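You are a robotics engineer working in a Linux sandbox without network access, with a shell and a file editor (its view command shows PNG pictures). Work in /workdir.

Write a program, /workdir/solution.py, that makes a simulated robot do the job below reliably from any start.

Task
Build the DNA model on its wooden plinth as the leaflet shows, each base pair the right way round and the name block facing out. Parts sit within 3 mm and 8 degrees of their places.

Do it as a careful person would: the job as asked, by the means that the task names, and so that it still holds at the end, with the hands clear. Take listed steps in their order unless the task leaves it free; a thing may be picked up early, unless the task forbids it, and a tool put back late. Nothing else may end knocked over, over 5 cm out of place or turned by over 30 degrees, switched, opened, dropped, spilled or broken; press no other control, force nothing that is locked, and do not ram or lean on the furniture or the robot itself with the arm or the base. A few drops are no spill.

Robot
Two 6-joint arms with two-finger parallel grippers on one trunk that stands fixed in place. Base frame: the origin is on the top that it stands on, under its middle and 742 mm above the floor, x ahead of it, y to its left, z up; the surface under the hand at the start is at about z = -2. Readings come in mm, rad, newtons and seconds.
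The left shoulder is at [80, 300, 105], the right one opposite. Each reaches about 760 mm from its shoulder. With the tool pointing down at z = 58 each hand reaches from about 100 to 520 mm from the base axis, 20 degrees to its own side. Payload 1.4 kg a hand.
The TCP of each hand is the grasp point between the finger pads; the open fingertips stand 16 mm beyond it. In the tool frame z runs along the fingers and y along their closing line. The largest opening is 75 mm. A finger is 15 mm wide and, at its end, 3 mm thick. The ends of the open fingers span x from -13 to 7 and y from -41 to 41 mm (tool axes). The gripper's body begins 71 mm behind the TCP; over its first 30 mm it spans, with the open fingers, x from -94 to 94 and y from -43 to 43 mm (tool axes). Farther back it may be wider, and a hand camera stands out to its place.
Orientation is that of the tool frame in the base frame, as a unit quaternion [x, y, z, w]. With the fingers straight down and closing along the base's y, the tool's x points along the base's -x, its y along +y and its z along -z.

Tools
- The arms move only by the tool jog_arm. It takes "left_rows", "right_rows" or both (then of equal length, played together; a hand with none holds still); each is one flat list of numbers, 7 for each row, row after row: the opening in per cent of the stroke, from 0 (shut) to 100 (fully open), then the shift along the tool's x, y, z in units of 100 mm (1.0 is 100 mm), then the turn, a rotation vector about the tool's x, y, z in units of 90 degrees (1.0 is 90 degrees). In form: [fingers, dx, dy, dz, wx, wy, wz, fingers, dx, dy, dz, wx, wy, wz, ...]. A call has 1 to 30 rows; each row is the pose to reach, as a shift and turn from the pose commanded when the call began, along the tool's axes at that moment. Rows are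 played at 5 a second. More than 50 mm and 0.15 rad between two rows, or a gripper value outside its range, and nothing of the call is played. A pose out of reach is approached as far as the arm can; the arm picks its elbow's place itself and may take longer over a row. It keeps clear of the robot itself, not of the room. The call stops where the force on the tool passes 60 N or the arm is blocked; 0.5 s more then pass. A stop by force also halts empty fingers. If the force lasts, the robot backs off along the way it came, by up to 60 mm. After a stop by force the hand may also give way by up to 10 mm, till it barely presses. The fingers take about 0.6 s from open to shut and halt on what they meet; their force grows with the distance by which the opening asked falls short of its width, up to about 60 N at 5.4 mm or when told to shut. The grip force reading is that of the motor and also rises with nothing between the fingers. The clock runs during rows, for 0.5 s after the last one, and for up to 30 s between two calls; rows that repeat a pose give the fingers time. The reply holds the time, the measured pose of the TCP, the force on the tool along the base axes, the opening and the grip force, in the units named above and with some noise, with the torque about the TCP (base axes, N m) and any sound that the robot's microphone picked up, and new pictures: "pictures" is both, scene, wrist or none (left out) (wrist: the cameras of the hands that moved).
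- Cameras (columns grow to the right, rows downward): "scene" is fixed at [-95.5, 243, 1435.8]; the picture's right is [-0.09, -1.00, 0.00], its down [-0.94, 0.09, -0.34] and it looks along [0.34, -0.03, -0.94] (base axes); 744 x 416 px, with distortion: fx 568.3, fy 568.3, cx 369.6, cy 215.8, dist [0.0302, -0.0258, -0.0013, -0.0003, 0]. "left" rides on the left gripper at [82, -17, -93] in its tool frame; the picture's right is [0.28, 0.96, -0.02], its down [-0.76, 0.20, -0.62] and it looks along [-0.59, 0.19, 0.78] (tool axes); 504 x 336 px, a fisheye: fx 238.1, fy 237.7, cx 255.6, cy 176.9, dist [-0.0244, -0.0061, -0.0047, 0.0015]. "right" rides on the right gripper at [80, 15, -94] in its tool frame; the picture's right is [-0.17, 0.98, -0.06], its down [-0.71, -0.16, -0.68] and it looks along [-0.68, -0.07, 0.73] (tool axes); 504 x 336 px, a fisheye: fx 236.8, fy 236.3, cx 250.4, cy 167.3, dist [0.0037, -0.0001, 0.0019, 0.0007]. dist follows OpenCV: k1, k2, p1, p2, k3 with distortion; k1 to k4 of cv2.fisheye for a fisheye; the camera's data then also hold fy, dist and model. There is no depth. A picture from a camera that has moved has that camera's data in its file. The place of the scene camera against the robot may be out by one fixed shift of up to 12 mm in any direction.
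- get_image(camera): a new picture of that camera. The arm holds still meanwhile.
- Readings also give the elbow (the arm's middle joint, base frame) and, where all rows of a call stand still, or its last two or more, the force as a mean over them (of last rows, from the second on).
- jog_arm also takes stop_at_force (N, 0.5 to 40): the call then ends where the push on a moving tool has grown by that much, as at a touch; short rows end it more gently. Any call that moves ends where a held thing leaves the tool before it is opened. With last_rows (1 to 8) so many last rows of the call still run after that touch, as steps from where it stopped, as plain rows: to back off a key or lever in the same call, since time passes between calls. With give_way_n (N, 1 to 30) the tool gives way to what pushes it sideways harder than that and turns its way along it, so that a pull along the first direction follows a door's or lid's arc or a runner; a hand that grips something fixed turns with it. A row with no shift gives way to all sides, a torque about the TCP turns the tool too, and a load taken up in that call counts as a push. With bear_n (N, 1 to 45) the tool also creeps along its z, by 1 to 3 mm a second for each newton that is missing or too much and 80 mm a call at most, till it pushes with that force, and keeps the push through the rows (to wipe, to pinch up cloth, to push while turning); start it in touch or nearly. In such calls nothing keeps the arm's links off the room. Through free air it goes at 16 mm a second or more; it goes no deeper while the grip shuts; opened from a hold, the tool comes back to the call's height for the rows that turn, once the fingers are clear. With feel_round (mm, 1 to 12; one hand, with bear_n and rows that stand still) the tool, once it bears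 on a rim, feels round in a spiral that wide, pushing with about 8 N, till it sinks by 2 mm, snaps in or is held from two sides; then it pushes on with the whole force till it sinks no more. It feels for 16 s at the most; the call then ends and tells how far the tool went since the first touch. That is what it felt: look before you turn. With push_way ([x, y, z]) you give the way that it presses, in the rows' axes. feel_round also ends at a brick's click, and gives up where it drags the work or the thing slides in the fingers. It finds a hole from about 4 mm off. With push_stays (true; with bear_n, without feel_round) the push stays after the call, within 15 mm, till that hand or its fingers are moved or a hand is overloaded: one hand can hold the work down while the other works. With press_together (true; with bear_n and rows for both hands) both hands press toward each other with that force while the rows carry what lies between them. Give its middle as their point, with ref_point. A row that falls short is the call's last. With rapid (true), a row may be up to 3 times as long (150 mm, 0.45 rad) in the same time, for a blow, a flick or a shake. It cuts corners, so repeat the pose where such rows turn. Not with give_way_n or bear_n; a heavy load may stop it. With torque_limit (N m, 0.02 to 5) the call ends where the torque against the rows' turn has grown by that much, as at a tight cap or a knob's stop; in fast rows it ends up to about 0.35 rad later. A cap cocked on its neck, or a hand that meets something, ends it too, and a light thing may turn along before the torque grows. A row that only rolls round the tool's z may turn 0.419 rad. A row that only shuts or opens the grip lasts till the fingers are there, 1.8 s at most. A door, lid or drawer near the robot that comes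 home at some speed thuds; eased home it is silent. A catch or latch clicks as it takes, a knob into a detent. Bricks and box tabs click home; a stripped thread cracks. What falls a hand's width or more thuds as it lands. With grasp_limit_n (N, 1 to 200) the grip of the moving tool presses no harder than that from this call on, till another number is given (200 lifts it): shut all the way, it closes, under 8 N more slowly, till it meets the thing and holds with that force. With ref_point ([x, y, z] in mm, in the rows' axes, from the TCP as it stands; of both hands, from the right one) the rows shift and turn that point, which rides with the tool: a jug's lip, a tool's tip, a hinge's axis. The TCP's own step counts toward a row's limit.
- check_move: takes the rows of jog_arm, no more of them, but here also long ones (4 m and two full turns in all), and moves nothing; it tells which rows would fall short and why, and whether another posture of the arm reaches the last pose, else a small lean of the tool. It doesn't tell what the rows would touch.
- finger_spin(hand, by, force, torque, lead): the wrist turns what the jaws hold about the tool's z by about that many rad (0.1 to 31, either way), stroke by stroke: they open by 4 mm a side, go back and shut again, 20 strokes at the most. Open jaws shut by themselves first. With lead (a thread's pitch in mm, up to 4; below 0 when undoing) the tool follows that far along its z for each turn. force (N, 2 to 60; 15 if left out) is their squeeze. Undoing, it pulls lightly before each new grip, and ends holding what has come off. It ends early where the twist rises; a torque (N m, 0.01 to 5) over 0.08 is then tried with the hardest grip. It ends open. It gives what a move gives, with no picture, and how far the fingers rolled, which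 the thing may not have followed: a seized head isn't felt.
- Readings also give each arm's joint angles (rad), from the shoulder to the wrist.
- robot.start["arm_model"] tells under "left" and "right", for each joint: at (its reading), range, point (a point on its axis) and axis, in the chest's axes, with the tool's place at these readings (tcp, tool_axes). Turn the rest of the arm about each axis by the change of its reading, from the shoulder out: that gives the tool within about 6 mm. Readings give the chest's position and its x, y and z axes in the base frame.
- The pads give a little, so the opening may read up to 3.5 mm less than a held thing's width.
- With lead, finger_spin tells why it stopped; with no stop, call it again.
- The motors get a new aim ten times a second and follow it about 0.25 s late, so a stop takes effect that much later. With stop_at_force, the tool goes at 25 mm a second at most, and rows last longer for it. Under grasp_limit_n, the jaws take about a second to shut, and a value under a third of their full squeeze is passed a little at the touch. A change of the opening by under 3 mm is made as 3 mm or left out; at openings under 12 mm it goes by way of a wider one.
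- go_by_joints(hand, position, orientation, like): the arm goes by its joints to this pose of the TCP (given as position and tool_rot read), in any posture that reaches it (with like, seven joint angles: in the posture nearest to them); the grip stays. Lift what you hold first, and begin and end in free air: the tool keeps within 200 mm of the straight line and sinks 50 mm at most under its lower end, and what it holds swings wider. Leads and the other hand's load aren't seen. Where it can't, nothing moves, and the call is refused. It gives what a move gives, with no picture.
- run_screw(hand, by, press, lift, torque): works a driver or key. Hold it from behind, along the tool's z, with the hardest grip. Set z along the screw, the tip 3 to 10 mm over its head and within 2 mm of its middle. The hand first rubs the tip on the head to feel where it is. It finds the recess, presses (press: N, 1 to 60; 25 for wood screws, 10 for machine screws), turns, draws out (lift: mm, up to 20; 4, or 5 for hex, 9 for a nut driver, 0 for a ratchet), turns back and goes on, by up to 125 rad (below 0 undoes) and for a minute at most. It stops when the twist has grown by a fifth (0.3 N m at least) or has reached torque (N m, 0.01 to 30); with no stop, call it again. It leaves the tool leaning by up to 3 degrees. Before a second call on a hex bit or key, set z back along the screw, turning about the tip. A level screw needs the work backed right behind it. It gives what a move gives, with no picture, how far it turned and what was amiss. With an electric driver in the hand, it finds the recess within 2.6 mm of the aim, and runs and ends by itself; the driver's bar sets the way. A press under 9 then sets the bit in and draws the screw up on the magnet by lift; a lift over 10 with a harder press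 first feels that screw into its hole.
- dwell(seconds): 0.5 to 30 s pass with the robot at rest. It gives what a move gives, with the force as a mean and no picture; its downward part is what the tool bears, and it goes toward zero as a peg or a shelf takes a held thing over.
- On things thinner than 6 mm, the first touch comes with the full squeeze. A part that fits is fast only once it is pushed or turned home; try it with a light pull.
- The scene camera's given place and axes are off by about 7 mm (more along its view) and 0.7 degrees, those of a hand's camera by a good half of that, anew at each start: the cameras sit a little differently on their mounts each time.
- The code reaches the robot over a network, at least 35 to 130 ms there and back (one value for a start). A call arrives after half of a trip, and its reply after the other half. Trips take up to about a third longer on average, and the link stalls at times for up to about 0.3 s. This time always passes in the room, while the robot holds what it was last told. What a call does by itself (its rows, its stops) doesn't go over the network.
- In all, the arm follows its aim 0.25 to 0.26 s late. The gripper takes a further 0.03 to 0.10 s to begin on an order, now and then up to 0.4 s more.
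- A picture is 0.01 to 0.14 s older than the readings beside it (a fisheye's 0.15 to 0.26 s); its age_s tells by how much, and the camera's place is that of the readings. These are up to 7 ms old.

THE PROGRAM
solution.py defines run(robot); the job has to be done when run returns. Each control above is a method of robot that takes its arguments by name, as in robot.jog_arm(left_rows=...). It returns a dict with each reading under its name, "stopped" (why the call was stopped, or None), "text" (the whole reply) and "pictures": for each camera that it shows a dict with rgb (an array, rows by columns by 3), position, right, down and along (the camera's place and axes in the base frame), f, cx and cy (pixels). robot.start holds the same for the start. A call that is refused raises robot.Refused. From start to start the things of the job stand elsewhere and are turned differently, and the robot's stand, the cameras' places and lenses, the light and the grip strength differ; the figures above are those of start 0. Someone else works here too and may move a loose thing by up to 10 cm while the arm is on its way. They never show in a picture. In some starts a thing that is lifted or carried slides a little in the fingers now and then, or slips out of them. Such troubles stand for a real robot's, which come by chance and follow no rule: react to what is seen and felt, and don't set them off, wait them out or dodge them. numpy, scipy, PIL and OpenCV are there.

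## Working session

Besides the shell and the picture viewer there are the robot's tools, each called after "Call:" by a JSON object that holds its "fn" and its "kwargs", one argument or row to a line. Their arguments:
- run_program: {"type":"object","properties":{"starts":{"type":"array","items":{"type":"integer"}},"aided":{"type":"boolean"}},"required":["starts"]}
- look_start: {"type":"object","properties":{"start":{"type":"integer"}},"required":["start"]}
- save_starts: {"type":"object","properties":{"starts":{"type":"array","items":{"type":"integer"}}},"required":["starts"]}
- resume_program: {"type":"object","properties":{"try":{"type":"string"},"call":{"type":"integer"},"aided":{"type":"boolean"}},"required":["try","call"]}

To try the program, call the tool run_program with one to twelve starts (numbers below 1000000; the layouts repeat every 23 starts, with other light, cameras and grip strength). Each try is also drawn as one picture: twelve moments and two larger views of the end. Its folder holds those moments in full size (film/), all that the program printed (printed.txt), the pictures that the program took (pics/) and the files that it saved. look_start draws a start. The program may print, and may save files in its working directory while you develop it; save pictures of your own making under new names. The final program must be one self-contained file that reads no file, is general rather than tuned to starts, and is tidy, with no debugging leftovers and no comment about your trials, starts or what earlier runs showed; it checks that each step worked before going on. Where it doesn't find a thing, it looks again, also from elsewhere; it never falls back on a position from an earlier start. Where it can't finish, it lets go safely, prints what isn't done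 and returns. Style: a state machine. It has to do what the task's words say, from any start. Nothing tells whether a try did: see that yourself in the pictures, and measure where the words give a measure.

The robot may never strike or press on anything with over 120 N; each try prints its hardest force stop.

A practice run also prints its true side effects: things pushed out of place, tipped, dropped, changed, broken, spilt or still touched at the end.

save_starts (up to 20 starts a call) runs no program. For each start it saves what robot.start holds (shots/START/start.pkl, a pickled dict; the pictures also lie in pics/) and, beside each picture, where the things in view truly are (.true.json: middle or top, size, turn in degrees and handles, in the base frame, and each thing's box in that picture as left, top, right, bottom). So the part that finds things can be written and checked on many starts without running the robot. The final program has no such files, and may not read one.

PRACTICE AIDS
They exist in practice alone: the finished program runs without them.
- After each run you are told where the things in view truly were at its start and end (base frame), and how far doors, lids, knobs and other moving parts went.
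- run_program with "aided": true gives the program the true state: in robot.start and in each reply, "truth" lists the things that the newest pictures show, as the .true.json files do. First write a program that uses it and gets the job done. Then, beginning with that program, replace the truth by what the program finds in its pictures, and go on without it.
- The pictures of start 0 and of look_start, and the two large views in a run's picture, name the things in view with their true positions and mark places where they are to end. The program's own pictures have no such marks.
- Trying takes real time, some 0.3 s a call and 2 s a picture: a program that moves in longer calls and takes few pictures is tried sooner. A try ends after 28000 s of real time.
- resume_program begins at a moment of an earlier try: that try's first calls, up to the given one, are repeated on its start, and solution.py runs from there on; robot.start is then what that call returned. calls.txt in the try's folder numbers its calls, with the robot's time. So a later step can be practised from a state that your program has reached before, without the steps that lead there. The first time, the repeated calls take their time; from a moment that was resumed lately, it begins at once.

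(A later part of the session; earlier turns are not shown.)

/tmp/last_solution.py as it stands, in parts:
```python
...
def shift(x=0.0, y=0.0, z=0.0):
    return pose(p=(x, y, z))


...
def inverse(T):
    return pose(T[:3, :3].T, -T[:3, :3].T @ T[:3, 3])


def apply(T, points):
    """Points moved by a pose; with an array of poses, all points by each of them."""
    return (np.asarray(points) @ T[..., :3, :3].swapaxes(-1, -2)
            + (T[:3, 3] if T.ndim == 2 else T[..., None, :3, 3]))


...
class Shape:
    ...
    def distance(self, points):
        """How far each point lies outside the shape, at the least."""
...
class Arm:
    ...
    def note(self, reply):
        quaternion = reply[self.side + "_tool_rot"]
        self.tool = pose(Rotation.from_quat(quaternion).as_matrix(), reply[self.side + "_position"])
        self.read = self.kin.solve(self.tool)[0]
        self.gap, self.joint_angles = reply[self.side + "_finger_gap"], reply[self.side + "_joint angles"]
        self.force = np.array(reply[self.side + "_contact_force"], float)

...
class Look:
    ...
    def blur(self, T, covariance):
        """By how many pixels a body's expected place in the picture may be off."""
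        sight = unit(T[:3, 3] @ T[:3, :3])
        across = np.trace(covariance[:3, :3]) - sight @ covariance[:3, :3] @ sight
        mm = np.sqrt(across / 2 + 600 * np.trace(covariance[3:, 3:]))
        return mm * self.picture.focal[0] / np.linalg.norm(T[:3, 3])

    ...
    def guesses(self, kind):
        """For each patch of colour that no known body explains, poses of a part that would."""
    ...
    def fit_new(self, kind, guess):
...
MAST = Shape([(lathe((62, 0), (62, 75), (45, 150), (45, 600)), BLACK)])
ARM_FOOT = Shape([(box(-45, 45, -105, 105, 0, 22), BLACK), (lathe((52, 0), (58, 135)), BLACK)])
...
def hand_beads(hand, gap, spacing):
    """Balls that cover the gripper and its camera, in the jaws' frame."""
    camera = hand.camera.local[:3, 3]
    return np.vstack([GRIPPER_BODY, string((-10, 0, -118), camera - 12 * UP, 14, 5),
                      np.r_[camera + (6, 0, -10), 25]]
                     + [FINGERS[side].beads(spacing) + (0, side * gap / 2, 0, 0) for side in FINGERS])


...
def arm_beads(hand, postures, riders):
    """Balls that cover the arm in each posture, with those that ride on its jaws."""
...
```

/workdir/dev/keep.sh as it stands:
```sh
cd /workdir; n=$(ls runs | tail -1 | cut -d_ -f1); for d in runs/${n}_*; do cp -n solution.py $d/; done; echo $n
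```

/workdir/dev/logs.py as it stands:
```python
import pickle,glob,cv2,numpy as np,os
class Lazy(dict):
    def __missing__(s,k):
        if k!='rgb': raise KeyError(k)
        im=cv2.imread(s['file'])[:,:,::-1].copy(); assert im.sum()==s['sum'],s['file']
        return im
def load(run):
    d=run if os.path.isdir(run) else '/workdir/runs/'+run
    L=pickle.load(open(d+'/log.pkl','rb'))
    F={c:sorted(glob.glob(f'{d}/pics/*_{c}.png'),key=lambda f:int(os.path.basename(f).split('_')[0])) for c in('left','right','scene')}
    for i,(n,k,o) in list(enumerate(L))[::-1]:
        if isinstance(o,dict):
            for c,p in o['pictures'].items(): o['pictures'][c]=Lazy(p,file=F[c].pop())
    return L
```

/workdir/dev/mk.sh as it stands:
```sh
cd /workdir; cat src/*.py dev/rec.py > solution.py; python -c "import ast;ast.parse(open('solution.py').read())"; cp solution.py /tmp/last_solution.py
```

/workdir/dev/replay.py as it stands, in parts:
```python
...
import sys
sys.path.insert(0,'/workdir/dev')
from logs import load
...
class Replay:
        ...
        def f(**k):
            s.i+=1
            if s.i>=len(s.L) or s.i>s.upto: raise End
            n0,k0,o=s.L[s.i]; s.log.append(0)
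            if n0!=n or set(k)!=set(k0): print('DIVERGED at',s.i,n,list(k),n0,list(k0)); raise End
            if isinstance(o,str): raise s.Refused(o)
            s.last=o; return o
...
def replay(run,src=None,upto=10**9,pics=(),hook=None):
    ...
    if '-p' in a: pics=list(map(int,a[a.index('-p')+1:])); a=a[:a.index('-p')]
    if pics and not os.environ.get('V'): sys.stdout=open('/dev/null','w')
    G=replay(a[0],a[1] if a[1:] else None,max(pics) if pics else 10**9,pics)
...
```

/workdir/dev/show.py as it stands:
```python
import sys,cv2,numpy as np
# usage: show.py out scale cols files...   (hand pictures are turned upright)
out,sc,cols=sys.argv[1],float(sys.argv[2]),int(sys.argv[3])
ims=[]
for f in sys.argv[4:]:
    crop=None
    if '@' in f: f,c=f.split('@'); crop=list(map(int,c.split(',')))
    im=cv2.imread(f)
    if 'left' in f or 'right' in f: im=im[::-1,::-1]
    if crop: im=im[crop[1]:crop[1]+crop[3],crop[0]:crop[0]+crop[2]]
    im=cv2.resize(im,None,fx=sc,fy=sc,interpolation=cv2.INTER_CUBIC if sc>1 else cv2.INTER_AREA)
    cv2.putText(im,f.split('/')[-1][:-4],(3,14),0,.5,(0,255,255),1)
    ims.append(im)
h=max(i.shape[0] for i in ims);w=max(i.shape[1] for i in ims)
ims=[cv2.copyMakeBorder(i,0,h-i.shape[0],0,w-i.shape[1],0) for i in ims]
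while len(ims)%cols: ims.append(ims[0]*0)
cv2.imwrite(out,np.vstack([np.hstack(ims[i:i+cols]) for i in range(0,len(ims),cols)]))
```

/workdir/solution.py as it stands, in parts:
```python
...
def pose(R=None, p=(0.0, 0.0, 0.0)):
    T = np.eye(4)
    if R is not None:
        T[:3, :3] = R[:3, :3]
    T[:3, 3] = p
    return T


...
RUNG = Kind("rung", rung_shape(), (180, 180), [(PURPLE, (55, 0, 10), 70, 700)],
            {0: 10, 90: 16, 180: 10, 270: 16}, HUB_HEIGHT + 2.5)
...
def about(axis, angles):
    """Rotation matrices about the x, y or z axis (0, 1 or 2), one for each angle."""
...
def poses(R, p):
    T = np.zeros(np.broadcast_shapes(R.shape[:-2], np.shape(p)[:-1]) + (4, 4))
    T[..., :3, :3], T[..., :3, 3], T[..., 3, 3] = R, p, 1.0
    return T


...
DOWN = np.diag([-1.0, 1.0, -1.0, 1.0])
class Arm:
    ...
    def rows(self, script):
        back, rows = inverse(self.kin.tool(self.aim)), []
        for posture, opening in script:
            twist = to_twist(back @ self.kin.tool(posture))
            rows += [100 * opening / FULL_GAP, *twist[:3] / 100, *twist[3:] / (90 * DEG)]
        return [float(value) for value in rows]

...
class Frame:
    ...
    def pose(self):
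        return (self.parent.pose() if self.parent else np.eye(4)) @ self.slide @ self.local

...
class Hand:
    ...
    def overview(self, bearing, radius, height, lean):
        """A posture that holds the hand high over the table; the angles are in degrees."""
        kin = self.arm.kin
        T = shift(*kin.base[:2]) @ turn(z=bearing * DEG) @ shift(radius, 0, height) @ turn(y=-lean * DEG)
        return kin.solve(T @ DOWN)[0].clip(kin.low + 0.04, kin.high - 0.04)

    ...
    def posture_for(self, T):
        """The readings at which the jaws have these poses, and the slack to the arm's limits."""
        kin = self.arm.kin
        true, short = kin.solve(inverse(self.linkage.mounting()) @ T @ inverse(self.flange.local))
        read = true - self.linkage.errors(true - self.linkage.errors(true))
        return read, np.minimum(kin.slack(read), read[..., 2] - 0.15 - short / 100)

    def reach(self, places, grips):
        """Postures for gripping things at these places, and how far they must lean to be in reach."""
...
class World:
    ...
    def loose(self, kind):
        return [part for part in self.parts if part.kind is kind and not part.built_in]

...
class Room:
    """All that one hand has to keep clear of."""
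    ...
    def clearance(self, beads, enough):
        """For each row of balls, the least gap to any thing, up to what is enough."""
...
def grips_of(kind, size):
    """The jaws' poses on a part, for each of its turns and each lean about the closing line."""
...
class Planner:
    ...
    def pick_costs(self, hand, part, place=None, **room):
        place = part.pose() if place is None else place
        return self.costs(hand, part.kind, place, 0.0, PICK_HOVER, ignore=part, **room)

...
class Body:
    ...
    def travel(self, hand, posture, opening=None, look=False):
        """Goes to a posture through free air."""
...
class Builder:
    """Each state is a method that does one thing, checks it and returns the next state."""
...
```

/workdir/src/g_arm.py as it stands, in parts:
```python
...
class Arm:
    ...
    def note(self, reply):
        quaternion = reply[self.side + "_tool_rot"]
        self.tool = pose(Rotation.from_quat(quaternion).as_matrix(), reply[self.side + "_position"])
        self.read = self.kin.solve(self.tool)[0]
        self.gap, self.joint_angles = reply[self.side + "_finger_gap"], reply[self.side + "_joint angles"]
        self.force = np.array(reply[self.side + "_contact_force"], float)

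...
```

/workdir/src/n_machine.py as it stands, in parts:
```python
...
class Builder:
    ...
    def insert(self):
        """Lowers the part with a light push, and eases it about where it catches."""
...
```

Call:
{"fn": "run_program", "kwargs": {
  "starts": [51,53,54,55,57,58,59,60],
  "aided": true
}}

```text
start 51: the program ran to its end; ended at 302 s after 134 calls; force stops 0; side effects: none; picture: runs/017_start51/film.png
truly, at the start (base frame, mm): model plinth middle [222.0, -231.0, 19.0], turned -94.0 degrees; name block middle [320.0, -634.0, 3.0], turned -146.0 degrees; backbone rung middle [333.0, -90.0, 6.0], turned 179.0 degrees; green and red base pair middle [218.0, -478.0, -2.0], turned 4.0 degrees; backbone rung middle [133.0, 183.0, 6.0], turned 61.0 degrees; green and red base pair middle [399.0, -439.0, -2.0], turned 175.0 degrees; backbone rung middle [224.0, 80.0, 6.0], turned 0.0 degrees; yellow and blue base pair middle [204.0, -339.0, -2.0], turned -21.0 degrees; backbone rung middle [54.0, -166.0, 6.0], turned -5.0 degrees; yellow and blue base pair middle [374.0, -494.0, -2.0], turned -45.0 degrees; backbone rung middle [424.0, -230.0, 6.0], turned 154.0 degrees; yellow and blue base pair middle [325.0, -344.0, -2.0], turned 159.0 degrees; backbone rung middle [507.0, -46.0, 6.0], turned -24.0 degrees; green and red base pair middle [433.0, -326.0, -2.0], turned 4.0 degrees; backbone rung middle [497.0, 115.0, 6.0], turned -23.0 degrees; green and red base pair middle [342.0, -396.0, -2.0], turned -7.0 degrees
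truly, at the end (base frame, mm): model plinth middle [222.0, -231.0, 19.0], turned -94.0 degrees; name block middle [172.0, -228.0, 23.0], turned -93.0 degrees; backbone rung middle [222.0, -231.0, 50.0], turned -114.0 degrees; green and red base pair middle [218.0, -478.0, -2.0], turned 4.0 degrees; backbone rung middle [133.0, 183.0, 6.0], turned 61.0 degrees; green and red base pair middle [222.0, -231.0, 51.0], turned -113.0 degrees; backbone rung middle [224.0, 80.0, 6.0], turned 0.0 degrees; yellow and blue base pair middle [204.0, -339.0, -2.0], turned -21.0 degrees; backbone rung middle [54.0, -166.0, 6.0], turned -5.0 degrees; yellow and blue base pair middle [374.0, -494.0, -2.0], turned -45.0 degrees; backbone rung middle [222.0, -231.0, 68.0], turned 102.0 degrees; yellow and blue base pair middle [325.0, -344.0, -2.0], turned 159.0 degrees; backbone rung middle [507.0, -46.0, 6.0], turned -24.0 degrees; green and red base pair middle [433.0, -326.0, -2.0], turned 4.0 degrees; backbone rung middle [497.0, 115.0, 6.0], turned -23.0 degrees; green and red base pair middle [222.0, -231.0, 69.0], turned 102.0 degrees
8 moves 17 setbacks; Not done: rung 3 is not in; base pair 3 is not in; rung 4 is not in; b

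start 53: the program ran to its end; ended at 709 s after 272 calls; force stops 0; side effects: none; picture: runs/017_start53/film.png
truly, at the start (base frame, mm): model plinth middle [311.0, -210.0, 19.0], turned -98.0 degrees; name block middle [444.0, -595.0, 2.0], turned 12.0 degrees; backbone rung middle [265.0, -65.0, 5.0], turned 17.0 degrees; green and red base pair middle [232.0, -492.0, -4.0], turned 8.0 degrees; backbone rung middle [393.0, 21.0, 5.0], turned 94.0 degrees; green and red base pair middle [410.0, -429.0, -4.0], turned 168.0 degrees; backbone rung middle [252.0, 102.0, 5.0], turned 5.0 degrees; yellow and blue base pair middle [256.0, -439.0, -4.0], turned -9.0 degrees; backbone rung middle [161.0, 216.0, 5.0], turned 177.0 degrees; yellow and blue base pair middle [423.0, -340.0, -4.0], turned -19.0 degrees; backbone rung middle [455.0, -235.0, 5.0], turned 118.0 degrees; yellow and blue base pair middle [213.0, -388.0, -4.0], turned 172.0 degrees; backbone rung middle [546.0, 12.0, 5.0], turned -118.0 degrees; green and red base pair middle [414.0, -535.0, -4.0], turned -30.0 degrees; backbone rung middle [347.0, 291.0, 5.0], turned -179.0 degrees; green and red base pair middle [411.0, -381.0, -4.0], turned -17.0 degrees
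truly, at the end (base frame, mm): model plinth middle [311.0, -210.0, 19.0], turned -98.0 degrees; name block middle [257.0, -203.0, 23.0], turned -98.0 degrees; backbone rung middle [311.0, -211.0, 71.0], turned -82.0 degrees; green and red base pair middle [312.0, -211.0, 167.0], turned 98.0 degrees; backbone rung middle [312.0, -211.0, 90.0], turned 134.0 degrees; green and red base pair middle [312.0, -211.0, 148.0], turned -118.0 degrees; backbone rung middle [312.0, -211.0, 109.0], turned -10.0 degrees; yellow and blue base pair middle [312.0, -211.0, 110.0], turned -10.0 degrees; backbone rung middle [312.0, -211.0, 147.0], turned 62.0 degrees; yellow and blue base pair middle [312.0, -211.0, 91.0], turned -46.0 degrees; backbone rung middle [311.0, -211.0, 52.0], turned 62.0 degrees; yellow and blue base pair middle [312.0, -211.0, 129.0], turned -154.0 degrees; backbone rung middle [312.0, -211.0, 185.0], turned 134.0 degrees; green and red base pair middle [312.0, -211.0, 186.0], turned 134.0 degrees; backbone rung middle [312.0, -212.0, 204.0], turned 170.0 degrees; green and red base pair middle [311.0, -211.0, 72.0], turned 98.0 degrees
23 moves 0 setbacks; The model is built.

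start 54: the program ran to its end; ended at 101 s after 31 calls; force stops 0; side effects: none; picture: runs/017_start54/film.png
truly, at the start (base frame, mm): model plinth middle [306.0, 185.0, 19.0], turned 153.0 degrees; name block middle [281.0, -181.0, 3.0], turned -24.0 degrees; backbone rung middle [305.0, 586.0, 6.0], turned 7.0 degrees; green and red base pair middle [300.0, 35.0, -2.0], turned 157.0 degrees; backbone rung middle [237.0, 328.0, 6.0], turned -21.0 degrees; green and red base pair middle [112.0, -62.0, -2.0], turned 160.0 degrees; backbone rung middle [287.0, 445.0, 6.0], turned -7.0 degrees; yellow and blue base pair middle [220.0, 109.0, -2.0], turned -19.0 degrees; backbone rung middle [329.0, 695.0, 6.0], turned 62.0 degrees; yellow and blue base pair middle [448.0, -98.0, -2.0], turned -10.0 degrees; backbone rung middle [452.0, 349.0, 6.0], turned -27.0 degrees; yellow and blue base pair middle [222.0, -67.0, -2.0], turned 6.0 degrees; backbone rung middle [468.0, 407.0, 6.0], turned 166.0 degrees; green and red base pair middle [424.0, 108.0, -2.0], turned -6.0 degrees; backbone rung middle [608.0, 418.0, 6.0], turned 0.0 degrees; green and red base pair middle [406.0, 29.0, -2.0], turned -8.0 degrees
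truly, at the end (base frame, mm): model plinth middle [306.0, 185.0, 19.0], turned 153.0 degrees; name block middle [281.0, -181.0, 3.0], turned -24.0 degrees; backbone rung middle [305.0, 586.0, 6.0], turned 7.0 degrees; green and red base pair middle [300.0, 35.0, -2.0], turned 157.0 degrees; backbone rung middle [237.0, 328.0, 6.0], turned -21.0 degrees; green and red base pair middle [112.0, -62.0, -2.0], turned 160.0 degrees; backbone rung middle [287.0, 445.0, 6.0], turned -7.0 degrees; yellow and blue base pair middle [220.0, 109.0, -2.0], turned -19.0 degrees; backbone rung middle [329.0, 695.0, 6.0], turned 62.0 degrees; backbone rung middle [452.0, 349.0, 6.0], turned -27.0 degrees; yellow and blue base pair middle [222.0, -67.0, -2.0], turned 6.0 degrees; backbone rung middle [468.0, 407.0, 6.0], turned 166.0 degrees; backbone rung middle [608.0, 418.0, 6.0], turned 0.0 degrees; green and red base pair middle [406.0, 29.0, -2.0], turned -8.0 degrees; backbone rung middle [597.0, 586.0, 6.0], turned -157.0 degrees; green and red base pair middle [179.0, 61.0, -2.0], turned 172.0 degrees
0 moves 0 setbacks; Not done: name block is not in; rung 1 is not in; base pair 1 is not i

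start 55: the program ran to its end; ended at 834 s after 326 calls; force stops 0; side effects: none; picture: runs/017_start55/film.png
truly, at the start (base frame, mm): model plinth middle [340.0, 187.0, 21.0], turned -105.0 degrees; name block middle [375.0, -141.0, 3.0], turned -15.0 degrees; backbone rung middle [190.0, 325.0, 6.0], turned 84.0 degrees; green and red base pair middle [228.0, -78.0, -3.0], turned 2.0 degrees; backbone rung middle [335.0, 420.0, 6.0], turned -47.0 degrees; green and red base pair middle [161.0, 37.0, -3.0], turned -30.0 degrees; backbone rung middle [273.0, 541.0, 6.0], turned -11.0 degrees; yellow and blue base pair middle [243.0, -31.0, -3.0], turned 167.0 degrees; backbone rung middle [414.0, 684.0, 6.0], turned 144.0 degrees; yellow and blue base pair middle [410.0, -42.0, -3.0], turned 179.0 degrees; backbone rung middle [489.0, 308.0, 6.0], turned -27.0 degrees; yellow and blue base pair middle [318.0, 79.0, -3.0], turned 174.0 degrees; backbone rung middle [523.0, 418.0, 6.0], turned -2.0 degrees; green and red base pair middle [375.0, -94.0, -3.0], turned -4.0 degrees; backbone rung middle [465.0, 503.0, 6.0], turned -6.0 degrees; green and red base pair middle [383.0, 11.0, -3.0], turned -2.0 degrees
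truly, at the end (base frame, mm): model plinth middle [340.0, 187.0, 21.0], turned -105.0 degrees; name block middle [285.0, 202.0, 26.0], turned -105.0 degrees; backbone rung middle [340.0, 187.0, 95.0], turned -53.0 degrees; green and red base pair middle [340.0, 187.0, 177.0], turned 91.0 degrees; backbone rung middle [340.0, 187.0, 56.0], turned -125.0 degrees; green and red base pair middle [340.0, 187.0, 77.0], turned 90.0 degrees; backbone rung middle [340.0, 187.0, 115.0], turned -17.0 degrees; yellow and blue base pair middle [340.0, 187.0, 117.0], turned -17.0 degrees; backbone rung middle [340.0, 186.0, 175.0], turned 91.0 degrees; yellow and blue base pair middle [340.0, 187.0, 137.0], turned -161.0 degrees; backbone rung middle [340.0, 187.0, 75.0], turned -89.0 degrees; yellow and blue base pair middle [340.0, 187.0, 217.0], turned -18.0 degrees; backbone rung middle [340.0, 187.0, 155.0], turned 55.0 degrees; green and red base pair middle [340.0, 186.0, 197.0], turned 126.0 degrees; backbone rung middle [340.0, 187.0, 135.0], turned 19.0 degrees; green and red base pair middle [340.0, 187.0, 57.0], turned -125.0 degrees
26 moves 1 setbacks; Not done: rung 9 sits 3.9 mm and 0 degrees off.

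start 57: the program ran to its end; ended at 722 s after 274 calls; force stops 0; side effects: none; picture: runs/017_start57/film.png
truly, at the start (base frame, mm): model plinth middle [306.0, -232.0, 18.0], turned -94.0 degrees; name block middle [380.0, -599.0, 2.0], turned 5.0 degrees; backbone rung middle [216.0, -100.0, 5.0], turned -7.0 degrees; green and red base pair middle [123.0, -441.0, -3.0], turned 25.0 degrees; backbone rung middle [290.0, -19.0, 5.0], turned -24.0 degrees; green and red base pair middle [438.0, -469.0, -3.0], turned -179.0 degrees; backbone rung middle [189.0, -209.0, 5.0], turned 98.0 degrees; yellow and blue base pair middle [230.0, -519.0, -3.0], turned -178.0 degrees; backbone rung middle [272.0, 99.0, 5.0], turned 176.0 degrees; yellow and blue base pair middle [359.0, -521.0, -3.0], turned 171.0 degrees; backbone rung middle [419.0, -290.0, 5.0], turned -83.0 degrees; yellow and blue base pair middle [245.0, -408.0, -3.0], turned -159.0 degrees; backbone rung middle [465.0, 77.0, 5.0], turned -89.0 degrees; green and red base pair middle [280.0, -581.0, -3.0], turned -21.0 degrees; backbone rung middle [427.0, 322.0, 5.0], turned -2.0 degrees; green and red base pair middle [432.0, -422.0, -3.0], turned -7.0 degrees
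truly, at the end (base frame, mm): model plinth middle [306.0, -232.0, 18.0], turned -94.0 degrees; name block middle [257.0, -229.0, 22.0], turned -94.0 degrees; backbone rung middle [306.0, -233.0, 82.0], turned -42.0 degrees; green and red base pair middle [307.0, -232.0, 135.0], turned -114.0 degrees; backbone rung middle [307.0, -233.0, 99.0], turned -6.0 degrees; green and red base pair middle [307.0, -232.0, 49.0], turned -114.0 degrees; backbone rung middle [306.0, -232.0, 65.0], turned 103.0 degrees; yellow and blue base pair middle [307.0, -233.0, 186.0], turned -4.0 degrees; backbone rung middle [307.0, -232.0, 133.0], turned 66.0 degrees; yellow and blue base pair middle [307.0, -232.0, 117.0], turned -150.0 degrees; backbone rung middle [306.0, -232.0, 48.0], turned -114.0 degrees; yellow and blue base pair middle [307.0, -232.0, 100.0], turned -6.0 degrees; backbone rung middle [307.0, -232.0, 151.0], turned -78.0 degrees; green and red base pair middle [307.0, -232.0, 152.0], turned 102.0 degrees; backbone rung middle [307.0, -232.0, 185.0], turned 176.0 degrees; green and red base pair middle [306.0, -233.0, 66.0], turned 103.0 degrees
23 moves 0 setbacks; The model is built.

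start 58: the program ran to its end; ended at 765 s after 303 calls; force stops 0; side effects: none; picture: runs/017_start58/film.png
truly, at the start (base frame, mm): model plinth middle [357.0, -66.0, 19.0], turned -98.0 degrees; name block middle [403.0, -441.0, 2.0], turned -9.0 degrees; backbone rung middle [126.0, -127.0, 5.0], turned -59.0 degrees; green and red base pair middle [224.0, -376.0, -3.0], turned 15.0 degrees; backbone rung middle [268.0, 92.0, 5.0], turned -154.0 degrees; green and red base pair middle [297.0, -243.0, -3.0], turned -2.0 degrees; backbone rung middle [239.0, 198.0, 5.0], turned -178.0 degrees; yellow and blue base pair middle [448.0, -267.0, -3.0], turned -163.0 degrees; backbone rung middle [195.0, 412.0, 5.0], turned 68.0 degrees; yellow and blue base pair middle [510.0, -133.0, -3.0], turned 19.0 degrees; backbone rung middle [497.0, -44.0, 5.0], turned -65.0 degrees; yellow and blue base pair middle [336.0, -207.0, -3.0], turned 178.0 degrees; backbone rung middle [386.0, 175.0, 5.0], turned 84.0 degrees; green and red base pair middle [447.0, -350.0, -3.0], turned 0.0 degrees; backbone rung middle [603.0, 200.0, 5.0], turned 156.0 degrees; green and red base pair middle [457.0, -222.0, -3.0], turned 8.0 degrees
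truly, at the end (base frame, mm): model plinth middle [357.0, -66.0, 19.0], turned -98.0 degrees; name block middle [306.0, -58.0, 23.0], turned -98.0 degrees; backbone rung middle [357.0, -66.0, 69.0], turned -82.0 degrees; green and red base pair middle [358.0, -66.0, 180.0], turned 134.0 degrees; backbone rung middle [357.0, -66.0, 50.0], turned -118.0 degrees; green and red base pair middle [358.0, -66.0, 143.0], turned -118.0 degrees; backbone rung middle [358.0, -66.0, 105.0], turned 170.0 degrees; yellow and blue base pair middle [358.0, -66.0, 125.0], turned -154.0 degrees; backbone rung middle [359.0, -66.0, 197.0], turned -10.0 degrees; yellow and blue base pair middle [358.0, -66.0, 107.0], turned -10.0 degrees; backbone rung middle [357.0, -66.0, 87.0], turned -46.0 degrees; yellow and blue base pair middle [357.0, -66.0, 88.0], turned -46.0 degrees; backbone rung middle [358.0, -66.0, 124.0], turned 26.0 degrees; green and red base pair middle [359.0, -66.0, 161.0], turned 98.0 degrees; backbone rung middle [358.0, -66.0, 160.0], turned 98.0 degrees; green and red base pair middle [357.0, -65.0, 70.0], turned 98.0 degrees
24 moves 0 setbacks; The model is built.

start 59: the program ran to its end; ended at 782 s after 301 calls; force stops 0; side effects: none; picture: runs/017_start59/film.png
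truly, at the start (base frame, mm): model plinth middle [241.0, 120.0, 19.0], turned 81.0 degrees; name block middle [346.0, -266.0, 1.0], turned -45.0 degrees; backbone rung middle [374.0, 252.0, 4.0], turned 0.0 degrees; green and red base pair middle [262.0, -92.0, -5.0], turned -177.0 degrees; backbone rung middle [264.0, 282.0, 4.0], turned -92.0 degrees; green and red base pair middle [382.0, -150.0, -5.0], turned -178.0 degrees; backbone rung middle [309.0, 421.0, 4.0], turned -22.0 degrees; yellow and blue base pair middle [118.0, -63.0, -5.0], turned 177.0 degrees; backbone rung middle [375.0, 521.0, 4.0], turned -16.0 degrees; yellow and blue base pair middle [391.0, 74.0, -5.0], turned -35.0 degrees; backbone rung middle [445.0, 146.0, 4.0], turned 146.0 degrees; yellow and blue base pair middle [177.0, -140.0, -5.0], turned 7.0 degrees; backbone rung middle [497.0, 330.0, 4.0], turned -3.0 degrees; green and red base pair middle [407.0, -192.0, -5.0], turned 0.0 degrees; backbone rung middle [609.0, 378.0, 4.0], turned 142.0 degrees; green and red base pair middle [394.0, 0.0, -5.0], turned -9.0 degrees
truly, at the end (base frame, mm): model plinth middle [242.0, 120.0, 19.0], turned 82.0 degrees; name block middle [297.0, 112.0, 23.0], turned 82.0 degrees; backbone rung middle [242.0, 119.0, 72.0], turned -82.0 degrees; green and red base pair middle [242.0, 120.0, 151.0], turned 62.0 degrees; backbone rung middle [242.0, 120.0, 52.0], turned -118.0 degrees; green and red base pair middle [241.0, 121.0, 171.0], turned -83.0 degrees; backbone rung middle [241.0, 120.0, 111.0], turned -10.0 degrees; yellow and blue base pair middle [241.0, 120.0, 112.0], turned 170.0 degrees; backbone rung middle [241.0, 120.0, 150.0], turned -118.0 degrees; yellow and blue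 base pair middle [241.0, 121.0, 210.0], turned 170.0 degrees; backbone rung middle [241.0, 119.0, 91.0], turned 134.0 degrees; yellow and blue base pair middle [241.0, 119.0, 93.0], turned 134.0 degrees; backbone rung middle [241.0, 120.0, 130.0], turned 26.0 degrees; green and red base pair middle [241.0, 121.0, 190.0], turned -47.0 degrees; backbone rung middle [241.0, 120.0, 169.0], turned 98.0 degrees; green and red base pair middle [242.0, 119.0, 73.0], turned -82.0 degrees
23 moves 0 setbacks; The model is built.

start 60: the program ran to its end; ended at 653 s after 260 calls; force stops 0; side effects: none; picture: runs/017_start60/film.png
truly, at the start (base frame, mm): model plinth middle [334.0, 230.0, 20.0], turned -90.0 degrees; name block middle [245.0, -184.0, 5.0], turned 7.0 degrees; backbone rung middle [182.0, 264.0, 8.0], turned -80.0 degrees; green and red base pair middle [176.0, 3.0, 0.0], turned -3.0 degrees; backbone rung middle [220.0, 388.0, 8.0], turned -146.0 degrees; green and red base pair middle [422.0, -17.0, 0.0], turned -168.0 degrees; backbone rung middle [334.0, 475.0, 8.0], turned 83.0 degrees; yellow and blue base pair middle [286.0, -15.0, 0.0], turned 150.0 degrees; backbone rung middle [462.0, 684.0, 8.0], turned -17.0 degrees; yellow and blue base pair middle [322.0, 96.0, 0.0], turned 6.0 degrees; backbone rung middle [445.0, 253.0, 8.0], turned -87.0 degrees; yellow and blue base pair middle [277.0, -65.0, 0.0], turned -11.0 degrees; backbone rung middle [271.0, 642.0, 8.0], turned -136.0 degrees; green and red base pair middle [180.0, 65.0, 0.0], turned -171.0 degrees; backbone rung middle [454.0, 525.0, 8.0], turned 29.0 degrees; green and red base pair middle [416.0, 45.0, 0.0], turned -6.0 degrees
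truly, at the end (base frame, mm): model plinth middle [334.0, 230.0, 20.0], turned -90.0 degrees; name block middle [284.0, 230.0, 25.0], turned -90.0 degrees; backbone rung middle [334.0, 231.0, 68.0], turned -73.0 degrees; green and red base pair middle [333.0, 231.0, 156.0], turned 106.0 degrees; backbone rung middle [334.0, 231.0, 85.0], turned 143.0 degrees; green and red base pair middle [333.0, 231.0, 173.0], turned 143.0 degrees; backbone rung middle [334.0, 231.0, 103.0], turned -1.0 degrees; yellow and blue base pair middle [334.0, 231.0, 121.0], turned -146.0 degrees; backbone rung middle [334.0, 231.0, 172.0], turned -37.0 degrees; yellow and blue base pair middle [334.0, 231.0, 87.0], turned -38.0 degrees; backbone rung middle [334.0, 231.0, 51.0], turned -110.0 degrees; yellow and blue base pair middle [334.0, 231.0, 104.0], turned -1.0 degrees; backbone rung middle [334.0, 231.0, 137.0], turned 71.0 degrees; green and red base pair middle [334.0, 231.0, 69.0], turned 106.0 degrees; backbone rung middle [334.0, 231.0, 120.0], turned 34.0 degrees; green and red base pair middle [334.0, 231.0, 139.0], turned -109.0 degrees
21 moves 0 setbacks; The model is built.
```

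```bash
cd /workdir; sh dev/keep.sh; grep -v "approach\|align\|insert\|block guess" runs/017_start51/trace.txt | tail -32 | cut -c1-130 | uniq -c; grep -v "guess.* -\?0.0[012] $" runs/017_start54/trace.txt | cut -c1-100 | head -30;  grep -h "inspect\|final\|Setback" runs/017_start{53,55,57,58,59,60}/trace.txt | cut -c1-130
```

```text
017
      1   [134] route 699 [-13.  85. -10. -57. -13.] 
      1   [134] route 699 [-13.  73. -10. -57. -13.] 
      1   [134] route 699 [-13. 140. -10. -57. -13.] 
      1   [134] route 699 [-13. 103.  -4. -57. -13.] 
      1 Setback: there is no clear way for the right arm
      1   [134] SEARCH [] 
      1   [134] route 699 [-13. 141. -10. -57. -13.] 
      1   [134] route 699 [-13. 140. -10. -57. -13.] 
      1   [134] route 699 [-13. 142. -10. -57. -13.] 
      1   [134] route 699 [-13. 103.  -4. -57. -13.] 
      1 Setback: there is no clear way for the right arm
      1   [134] SEARCH [] 
      1   [134] route 699 [-13.  70. -10. -57. -13.] 
      1   [134] route 699 [-13. 129. -10. -57. -13.] 
      1   [134] route 699 [-13. 106. -10. -57. -13.] 
      1   [134] route 699 [-13. 103.  -4. -57. -13.] 
      1 Setback: there is no clear way for the right arm
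      1   [134] SEARCH [] 
      1   [134] route 699 [-13. 142. -10. -57. -13.] 
      1   [134] route 699 [-13.  87. -10. -57. -13.] 
      1   [134] route 699 [-13. 134. -10. -57. -13.] 
      1   [134] route 699 [-13. 103.  -4. -57. -13.] 
      1 Setback: there is no clear way for the right arm
      1   [134] SEARCH [] 
      1   [134] route 699 [-13. 142. -10. -57. -13.] 
      1   [134] route 699 [-13. 116. -10. -57. -13.] 
      1   [134] route 699 [-13. 114. -10. -57. -13.] 
      1   [134] route 699 [-13. 103.  -4. -57. -13.] 
      1 Setback: there is no clear way for the right arm
      1   [134] route 699 [-13. 103.  -4. -57. -13.] 
      1 The hands stay where they are: there is no clear way for the right arm
      1 Not done: rung 3 is not in; base pair 3 is not in; rung 4 is not in; base pair 4 is not in; rung 5 is not in; base pair 5 is not i
  [7] block guess [ 280.5 -179.5] 0.22 
  [7] block guess [  63.  -632.5] -0.03 
  [7] SEARCH ['plinth'] 
  [9] SEARCH ['plinth'] 
  [11] SEARCH ['plinth'] 
  [12] SEARCH ['plinth'] 
  [14] SEARCH ['plinth'] 
  [15] SEARCH ['plinth'] 
  [16] SEARCH ['plinth'] 
  [18] SEARCH ['plinth'] 
  [20] SEARCH ['plinth'] 
  [21] SEARCH ['plinth'] 
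  [23] SEARCH ['plinth'] 
  [24] SEARCH ['plinth'] 
  [26] SEARCH ['plinth'] 
  [28] SEARCH ['plinth'] 
The plinth was not found.
Not done: name block is not in; rung 1 is not in; base pair 1 is not in; rung 2 is not in; base pair
  [271] inspect [180, 61, 35, 25, 46, 27, 44, 32, 24, 29, 49, 40, 55, 10, 58, 48, 69, 52, 66, 64, 37] 
  [272] final rung 9 [ 0.15  1.69 -0.19] [0.39 0.01 0.28] 
  [272] final base pair 9 [-0.21 -1.57 -0.1 ] [-0.16 -0.25 -0.07] 
  [272] final cap [-0.1   1.7  -0.01] [-0.14  0.07 -1.01] 
Setback: the A-T pair is not where it was
  [325] inspect [242, 52, 42, 18, 55, 20, 54, 59, 38, 38, 39, 20, 56, 17, 48, 41, 38, 39, 28, 37, 7] 
  [326] final rung 7 [-1.5   0.04 -0.38] [ 0.04  0.28 -0.88] 
  [326] final base pair 7 [-1.51  1.34 -0.22] [-0.46 -0.07  0.04] 
  [326] final rung 8 [-0.92  2.3  -0.54] [-0.42 -0.07  0.42] 
  [326] final base pair 8 [-1.58  1.55 -0.36] [ 0.19  0.52 -0.42] 
  [326] final rung 9 [ 1.95  3.33 -0.41] [0.12 0.24 0.12] 
  [326] final base pair 9 [ 0.19 -1.75 -0.01] [-0.11 -0.31 -0.86] 
  [326] final cap [ 0.79 -2.48 -0.36] [ 0.32  0.29 -0.41] 
  [273] inspect [159, 58, 37, 20, 38, 2, 40, 29, 44, 16, 45, 19, 42, 29, 52, 45, 60, 33, 52, 59, 44] 
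  [302] inspect [95, 34, 22, 6, 24, 16, 22, 8, 32, 33, 40, 51, 66, 18, 74, 21, 61, 25, 76, 57, 35] 
  [300] inspect [112, 14, 18, 5, 26, -5, 22, 26, 36, 33, 39, 48, 60, 39, 54, 37, 35, 28, 30, 47, 18] 
  [301] final rung 8 [-1.15 -1.   -0.01] [-0.15 -0.   -0.59] 
  [301] final base pair 9 [1.48 0.03 0.36] [ 0.49 -0.3  -0.51] 
  [301] final cap [-2.06  0.56  0.18] [-0.13  0.48  0.16] 
  [259] inspect [125, 38, 37, 0, 24, 13, 30, 10, 22, 13, 39, 27, 44, 4, 35, 12, 38, 20, 50, 80, 42] 
  [260] final cap [ 0.77 -0.7   1.14] [-0.78  0.68  0.57] 
```

```bash
cd /workdir && grep -v "block guess" runs/017_start51/trace.txt | awk '/base pair 2/{f=1} f' | grep -v "route 699" | head -24 | cut -c1-130; SC=1.0 COLS=3 python dev/replay.py 017_start54 -p 4 5 6 
```

```text
[114] t=258 MOVE right A-T pair [ 342. -395.   -5.] -> base pair 2 w 20.4 lean -5
  [115] LOSE A-T pair [ 216. -540.   -6.] 8 
  [115] ADD A-T pair [ 221. -558.   -5.] 0.02 
  [115] approach [-1.81  1.32 34.07] F [-2.   1.2  0. ] q 0.91/205 -!
  [116] approach [ 0.18  0.15 -0.14] F [ 0.7 -0.4  1. ] q 0.85/211 -!
  [120] align [ 0.15  1.07 18.98] [0.07 0.1  0.29] F [ 1.4 -0.4  0.1] q 0.92/162 0.77/97
  [121] align [-0.38  0.63 16.69] [ 0.36 -0.04 -0.23] F [-0.4  0.8 -0.4] q 0.93/161 0.82/94
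  [123] insert 3.81 [ 0.16 -0.52  3.71] [ 0.22  0.14 -0.18] F [-0.4 -0.2 -1. ] q 0.93/161 0.82/94
  [124] insert -3.00 [ 0.27 -0.24  0.43] [-0.   -0.03  0.13] F [0.1 0.3 4.8] q 0.93/127 0.77/108
  [126] released [ 0.06 -0.15  0.29] [ 0.01 -0.31 -0.06] [-0.25  0.23] F [-1.3 -0.7 -1.1] q 0.93/152 0.93/130
  [126] direct cost 1.09 ideal 0.03 
[126] t=284 MOVE right rung [  54. -165.   -5.] -> rung 3 w 9.4 lean 5
  TEXT 127 right hand out of reach, approached as far as the arm can: row 11 (row 11: the arm would meet the robot's body; short b
  [127] approach [ 12.53 -10.75  52.9 ] F [ 1.   0.9 -0.4] q 0.95/225 -!
  TEXT 128 right hand out of reach, approached as far as the arm can: row 5 (row 5: the arm would meet the robot's body; short by 
  [128] approach [ 4.02 -3.32 49.94] F [0.8 0.6 1.3] q 0.88/228 -!
  TEXT 129 right hand out of reach, approached as far as the arm can: row 6 (row 6: the arm would meet the robot's body; short by 
  [129] approach [ 6.6  -3.98 51.67] F [-0.9  0.6 -0.2] q 0.87/232 -!
  TEXT 130 right hand out of reach, approached as far as the arm can: row 10 (row 10: the arm would meet the robot's body; short b
  [130] approach [ 7.3  -4.91 51.88] F [ 1.1  0.5 -0.2] q 0.85/227 -!
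  TEXT 131 right hand out of reach, approached as far as the arm can: row 11 (row 11: the arm would meet the robot's body; short b
  [131] approach [ 6.74 -5.94 51.41] F [ 0.9  0.1 -0.2] q 0.89/227 -!
Setback: the jaws do not get around the rung
REFUSED jog_arm row 1 steps farther than a row can; nothing moved
```

View /workdir/view/a.png

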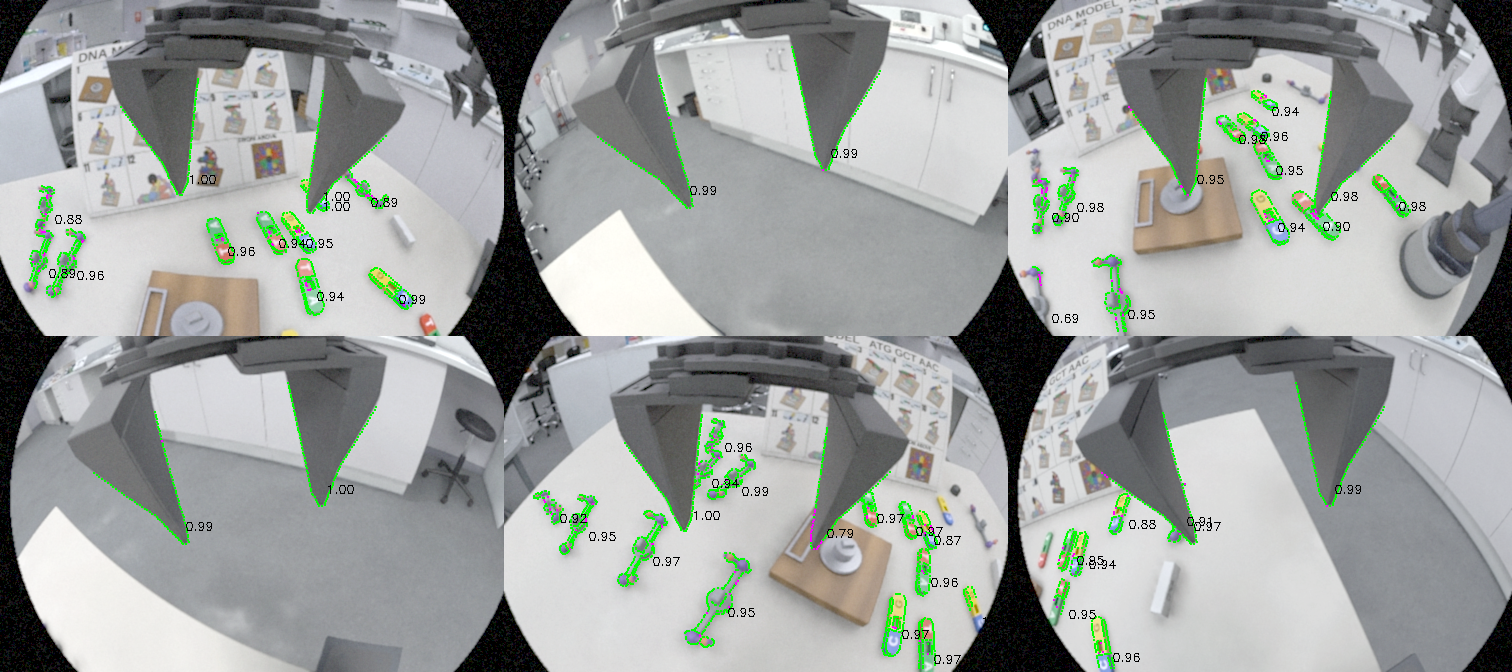

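```bash
cd /workdir && cat > dev/t1.py <<'E'
import sys; sys.path.insert(0,'/workdir/dev')
from replay import *
def hook(G,R,lk):
    if R.i in(4,5,6) and lk.hand.arm.side=='left':
        x,y={4:(235,295),5:(205,215),6:(360,240)}[R.i]
        print(R.i,'hsv',cv2.cvtColor(cv2.blur(lk.picture.rgb,(7,7)),cv2.COLOR_RGB2HSV)[y,x],lk.masks[G['WOOD']].sum())
        for g in lk.guesses(G['PLINTH']):
            print(g[0][:3,3],[(round(f.quality,2),f.count) for f in (lk.fit_new(G['PLINTH'],x) for x in g)])
replay('017_start54',None,7,hook=hook)
E
python dev/t1.py; python - <<'E'
import pickle
L=pickle.load(open('/workdir/runs/017_start51/log.pkl','rb'))
for i in (127,128,131): o=L[i][2]; print(o['right_position'],o['right_joint angles'],o['right_elbow'],[l for l in o['text'].split('\n') if 'reach' in l][0][:420])
E
grep -h TEXT runs/01[1-7]*/trace.txt | grep -v "stop" | cut -c12-140 | sed 's/[0-9]\+/N/g' | sort | uniq -c | sort -rn | head
```

```text
4 hsv [87.19  0.03  0.06] 6944
5 hsv [119.53   0.01   1.01] 7526
[279.93 187.72  -5.32] [(np.float64(0.13), 410), (np.float64(0.17), 456), (np.float64(0.15), 461), (np.float64(0.21), 376)]
6 hsv [211.88   0.04   0.23] 7462
[278.68 187.67  -5.29] [(np.float64(0.17), 484), (np.float64(0.23), 455), (np.float64(0.81), 357), (np.float64(0.2), 458)]
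  [7] block guess [ 280.5 -179.5] 0.22 
  [7] block guess [  63.  -632.5] -0.03 
  [7] block guess [531. 182.] 0.01 
  [7] block guess [  27. -652.] -0.02 
  [7] block guess [  55.5 -397. ] -0.01 
  [7] block guess [ 268.5 -191.5] -0.01 
  [7] SEARCH ['plinth'] 
[79.3, -179.2, 76.3] [1.81, -0.503, 0.0, 2.405, 1.288, 1.618, -1.105] [85.0, -404.0, 336.1] right hand out of reach, approached as far as the arm can: row 11 (row 11: the arm would meet the robot's body; short by 4.0 mm and 0.035 rad)
[71.7, -172.3, 73.5] [1.894, -0.476, 0.0, 2.41, 1.262, 1.642, -1.121] [92.0, -396.0, 340.0] right hand out of reach, approached as far as the arm can: row 5 (row 5: the arm would meet the robot's body; short by 4.0 mm and 0.0 rad)
[74.6, -175.4, 75.3] [1.874, -0.487, 0.0, 2.405, 1.281, 1.641, -1.126] [91.0, -399.0, 338.3] right hand out of reach, approached as far as the arm can: row 11 (row 11: the arm would meet the robot's body; short by 5.0 mm and 0.0 rad)
      3 right hand out of reach, approached as far as the arm can: row N (row N: the arm would meet the robot's body; short by N.N mm and
      3 right hand out of reach, approached as far as the arm can: row N (row N: the arm would meet the robot's body; short by N.N mm a
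      1 heard: thud
```

```bash
cd /workdir && cat > dev/t1.py <<'E'
import sys,pickle,glob; sys.path.insert(0,'/workdir/dev')
from replay import *
out=sys.stdout; sys.stdout=open('/dev/null','w')
G=replay('017_start51',None,7); sys.stdout=out
globals().update(G); W=G['W']
def gaps(h,o):
    s=h.arm.side; q=np.delete(o[s+'_joint angles'],2); h.arm.note(o)
    b=arm_beads(h,h.arm.read,hand_beads(h,o[s+'_finger_gap'],40)); r=[]
    for sh,T in((ARM_FOOT,shift(*h.arm.kin.base[:2])),(MAST,np.eye(4))):
        d=sh.distance(apply(inverse(T),b[4:,:3]))-b[4:,3]; r+=[round(d.min()),int(d.argmin())+4]
    d=cdist(b[:4,:3],b[16:,:3])-b[:4,3:]-b[16:,3]; r+=[round(d.min()),int(d.min(0).argmin())+16]
    return r,b
L=pickle.load(open('runs/017_start51/log.pkl','rb'))
for i in (127,128,129,131):
    r,b=gaps(W.hands[1],L[i][2]); print(r,b[r[1]].round(),b[r[3]].round(),b[r[5]].round())
A=[]
for f in glob.glob('runs/01[2-7]*/log.pkl'):
    if 'start51' in f: continue
    for n,k,o in pickle.load(open(f,'rb')):
        for h in W.hands:
            if isinstance(o,dict) and h.arm.side+'_rows' in k: A.append(gaps(h,o)[0])
A=np.array(A)
for c in (0,2,4): print(A[np.argsort(A[:,c])[:8],c:c+2].tolist())
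E
python dev/t1.py
```

```text
[25, 19, 20, 15, 108, 40] [  42. -201.  154.   19.] [   7. -117.  237.   40.] [ 145. -211.  185.   25.]
[28, 19, 21, 15, 113, 40] [  35. -197.  150.   19.] [ -10. -117.  233.   40.] [ 137. -197.  184.   25.]
[27, 19, 20, 15, 113, 40] [  38. -198.  153.   19.] [  -6. -117.  234.   40.] [ 140. -198.  186.   25.]
[26, 19, 21, 15, 112, 40] [  38. -199.  152.   19.] [  -6. -118.  234.   40.] [ 140. -200.  186.   25.]
[[2, 40], [2, 40], [2, 40], [2, 40], [2, 40], [3, 40], [3, 40], [5, 40]]
[[-9, 7], [-9, 7], [-7, 7], [-7, 7], [-6, 40], [-5, 40], [-3, 9], [-3, 40]]
[[18, 40], [31, 40], [32, 40], [32, 40], [32, 40], [32, 40], [32, 40], [32, 40]]
```

```bash
cd /workdir && cat >> dev/t1.py <<'E'
B=[]
for f in glob.glob('runs/01[2-7]*/log.pkl'):
    if 'start51' in f: continue
    for i,(n,k,o) in enumerate(pickle.load(open(f,'rb'))):
        for h in W.hands:
            if isinstance(o,dict) and h.arm.side+'_rows' in k:
                b=gaps(h,o)[1][:41]; B.append((f[5:16],i,h.arm.side[0],b,ARM_FOOT.distance(b[:,:3]-np.r_[h.arm.kin.base[:2],0])-b[:,3],MAST.distance(b[:,:3])-b[:,3]))
for c in (4,5):
    for lo,hi in((0,4),(4,13),(13,16),(16,35),(40,41)):
        if (c,lo)==(4,0): continue
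        x=min(B,key=lambda x:x[c][lo:hi].min()); j=lo+x[c][lo:hi].argmin(); print('foot mast'.split()[c-4],j,x[:3],round(x[c][j]),x[3][j].round())
E
python dev/t1.py | tail -9; python dev/show.py view/a.png 1.3 2 runs/017_start51/film/$(ls runs/017_start51/film | sed -n 12p) 2>&1 | tail -1; ls runs/017_start51/film | tr '\n' ' '
```

```text
foot 12 ('017_start59', 8, 'r') 52 [ 142. -314.  231.   44.]
foot 13 ('017_start59', 8, 'r') 56 [ 142. -314.  231.   40.]
foot 16 ('016_start47', 291, 'r') 16 [ 140. -252.  135.   19.]
foot 40 ('016_start50', 231, 'r') 2 [ 144. -308.  140.   25.]
mast 3 ('017_start60', 204, 'l') 11 [103.  55. 229.  50.]
mast 7 ('016_start47', 21, 'l') -9 [ 87.  17. 335.  44.]
mast 15 ('016_start47', 268, 'l') 6 [ 73.  73. 196.  40.]
mast 31 ('016_start47', 268, 'l') 7 [ 25.  83. 111.  19.]
mast 40 ('017_start55', 69, 'l') -6 [ 58.  55. 108.  25.]
00_0s.png 01_24s.png 02_44s.png 03_69s.png 04_87s.png 05_105s.png 06_126s.png 07_149s.png 08_178s.png 09_228s.png 10_268s.png 11_302s.png 
```

View /workdir/view/a.png

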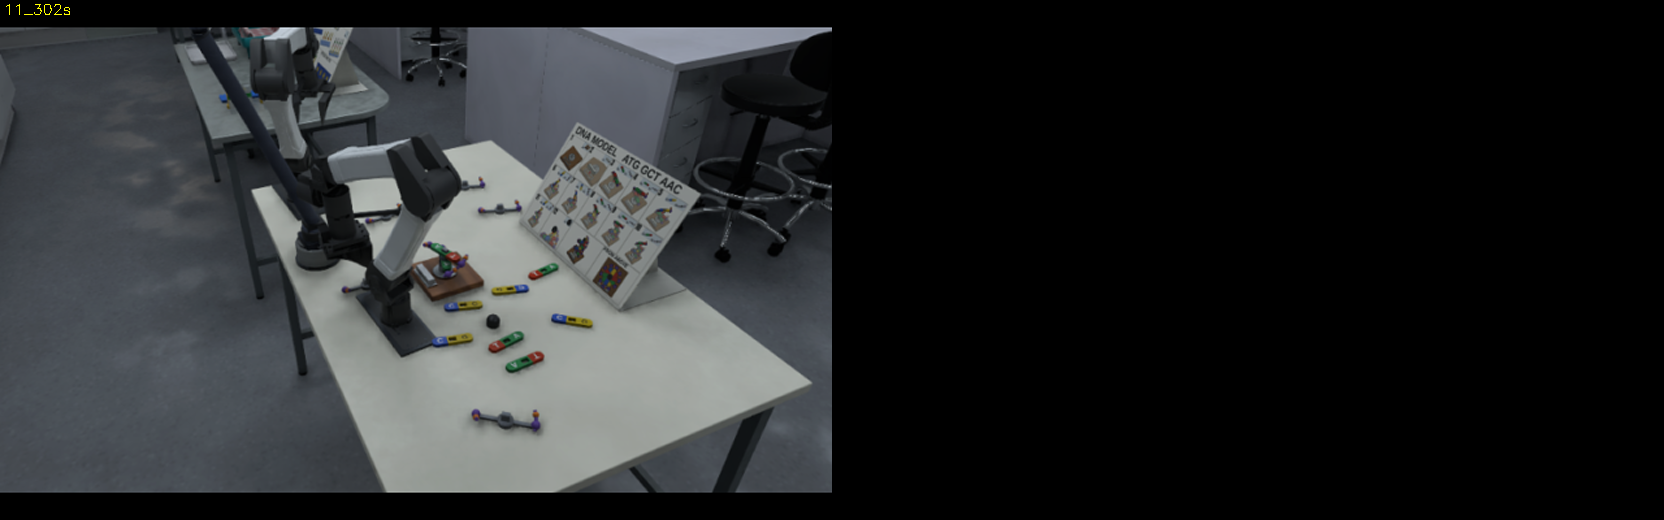

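```bash
cd /workdir && cat > dev/probe_body.py <<'E'
def _choose(self):
    W=self.world; out=[]; rng=np.random.default_rng(1)
    part=min(W.loose(RUNG),key=lambda p:p.pose()[0,3]); h=W.hands[1]
    self.body.travel(h,h.overview(40,200,130,0),22)
    def check(q,tag):
        try: t=self.robot.check_move(right_rows=h.arm.rows([(q,22)]))['text']
        except self.robot.Refused as e: t='REF '+str(e)
        b=arm_beads(h,q,hand_beads(h,22,40)); out.append((tag,q,t,b))
    Q,leans=h.reach(part.pose(),grips_of(RUNG,W.size)); C=self.planner.pick_costs(h,part)
    for r,l in np.argwhere(leans<0.1): check(Q[r,l],(r,l,C[r,l]))
    b,r,z,le,si,ro=rng.uniform((0.3,90,10,-0.6,-0.5,-1.9),(2.2,330,150,0.8,0.5,1.9),(4000,6)).T
    R=about(2,b)@about(1,-le)@about(0,si)@about(2,ro)@DOWN[:3,:3]
    Q,s=h.posture_for(poses(R,np.c_[h.arm.kin.base[:2]+np.c_[r*np.cos(b),r*np.sin(b)],z])); Q=Q[s>0.06]
    room=Room(W,h); room.things=[t for t in room.things if t[0] in(MAST,ARM_FOOT)]
    g=room.clearance(arm_beads(h,Q,hand_beads(h,22,40))[:,3:],60)
    for q in Q[(g>-15)&(g<45)][:260]: check(q,None)
    pickle.dump(out,open('probe.pkl','wb'))
Builder.choose=_choose
E
sh dev/mk.sh; cat dev/probe_body.py >> solution.py
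```

```text
(no output)
```

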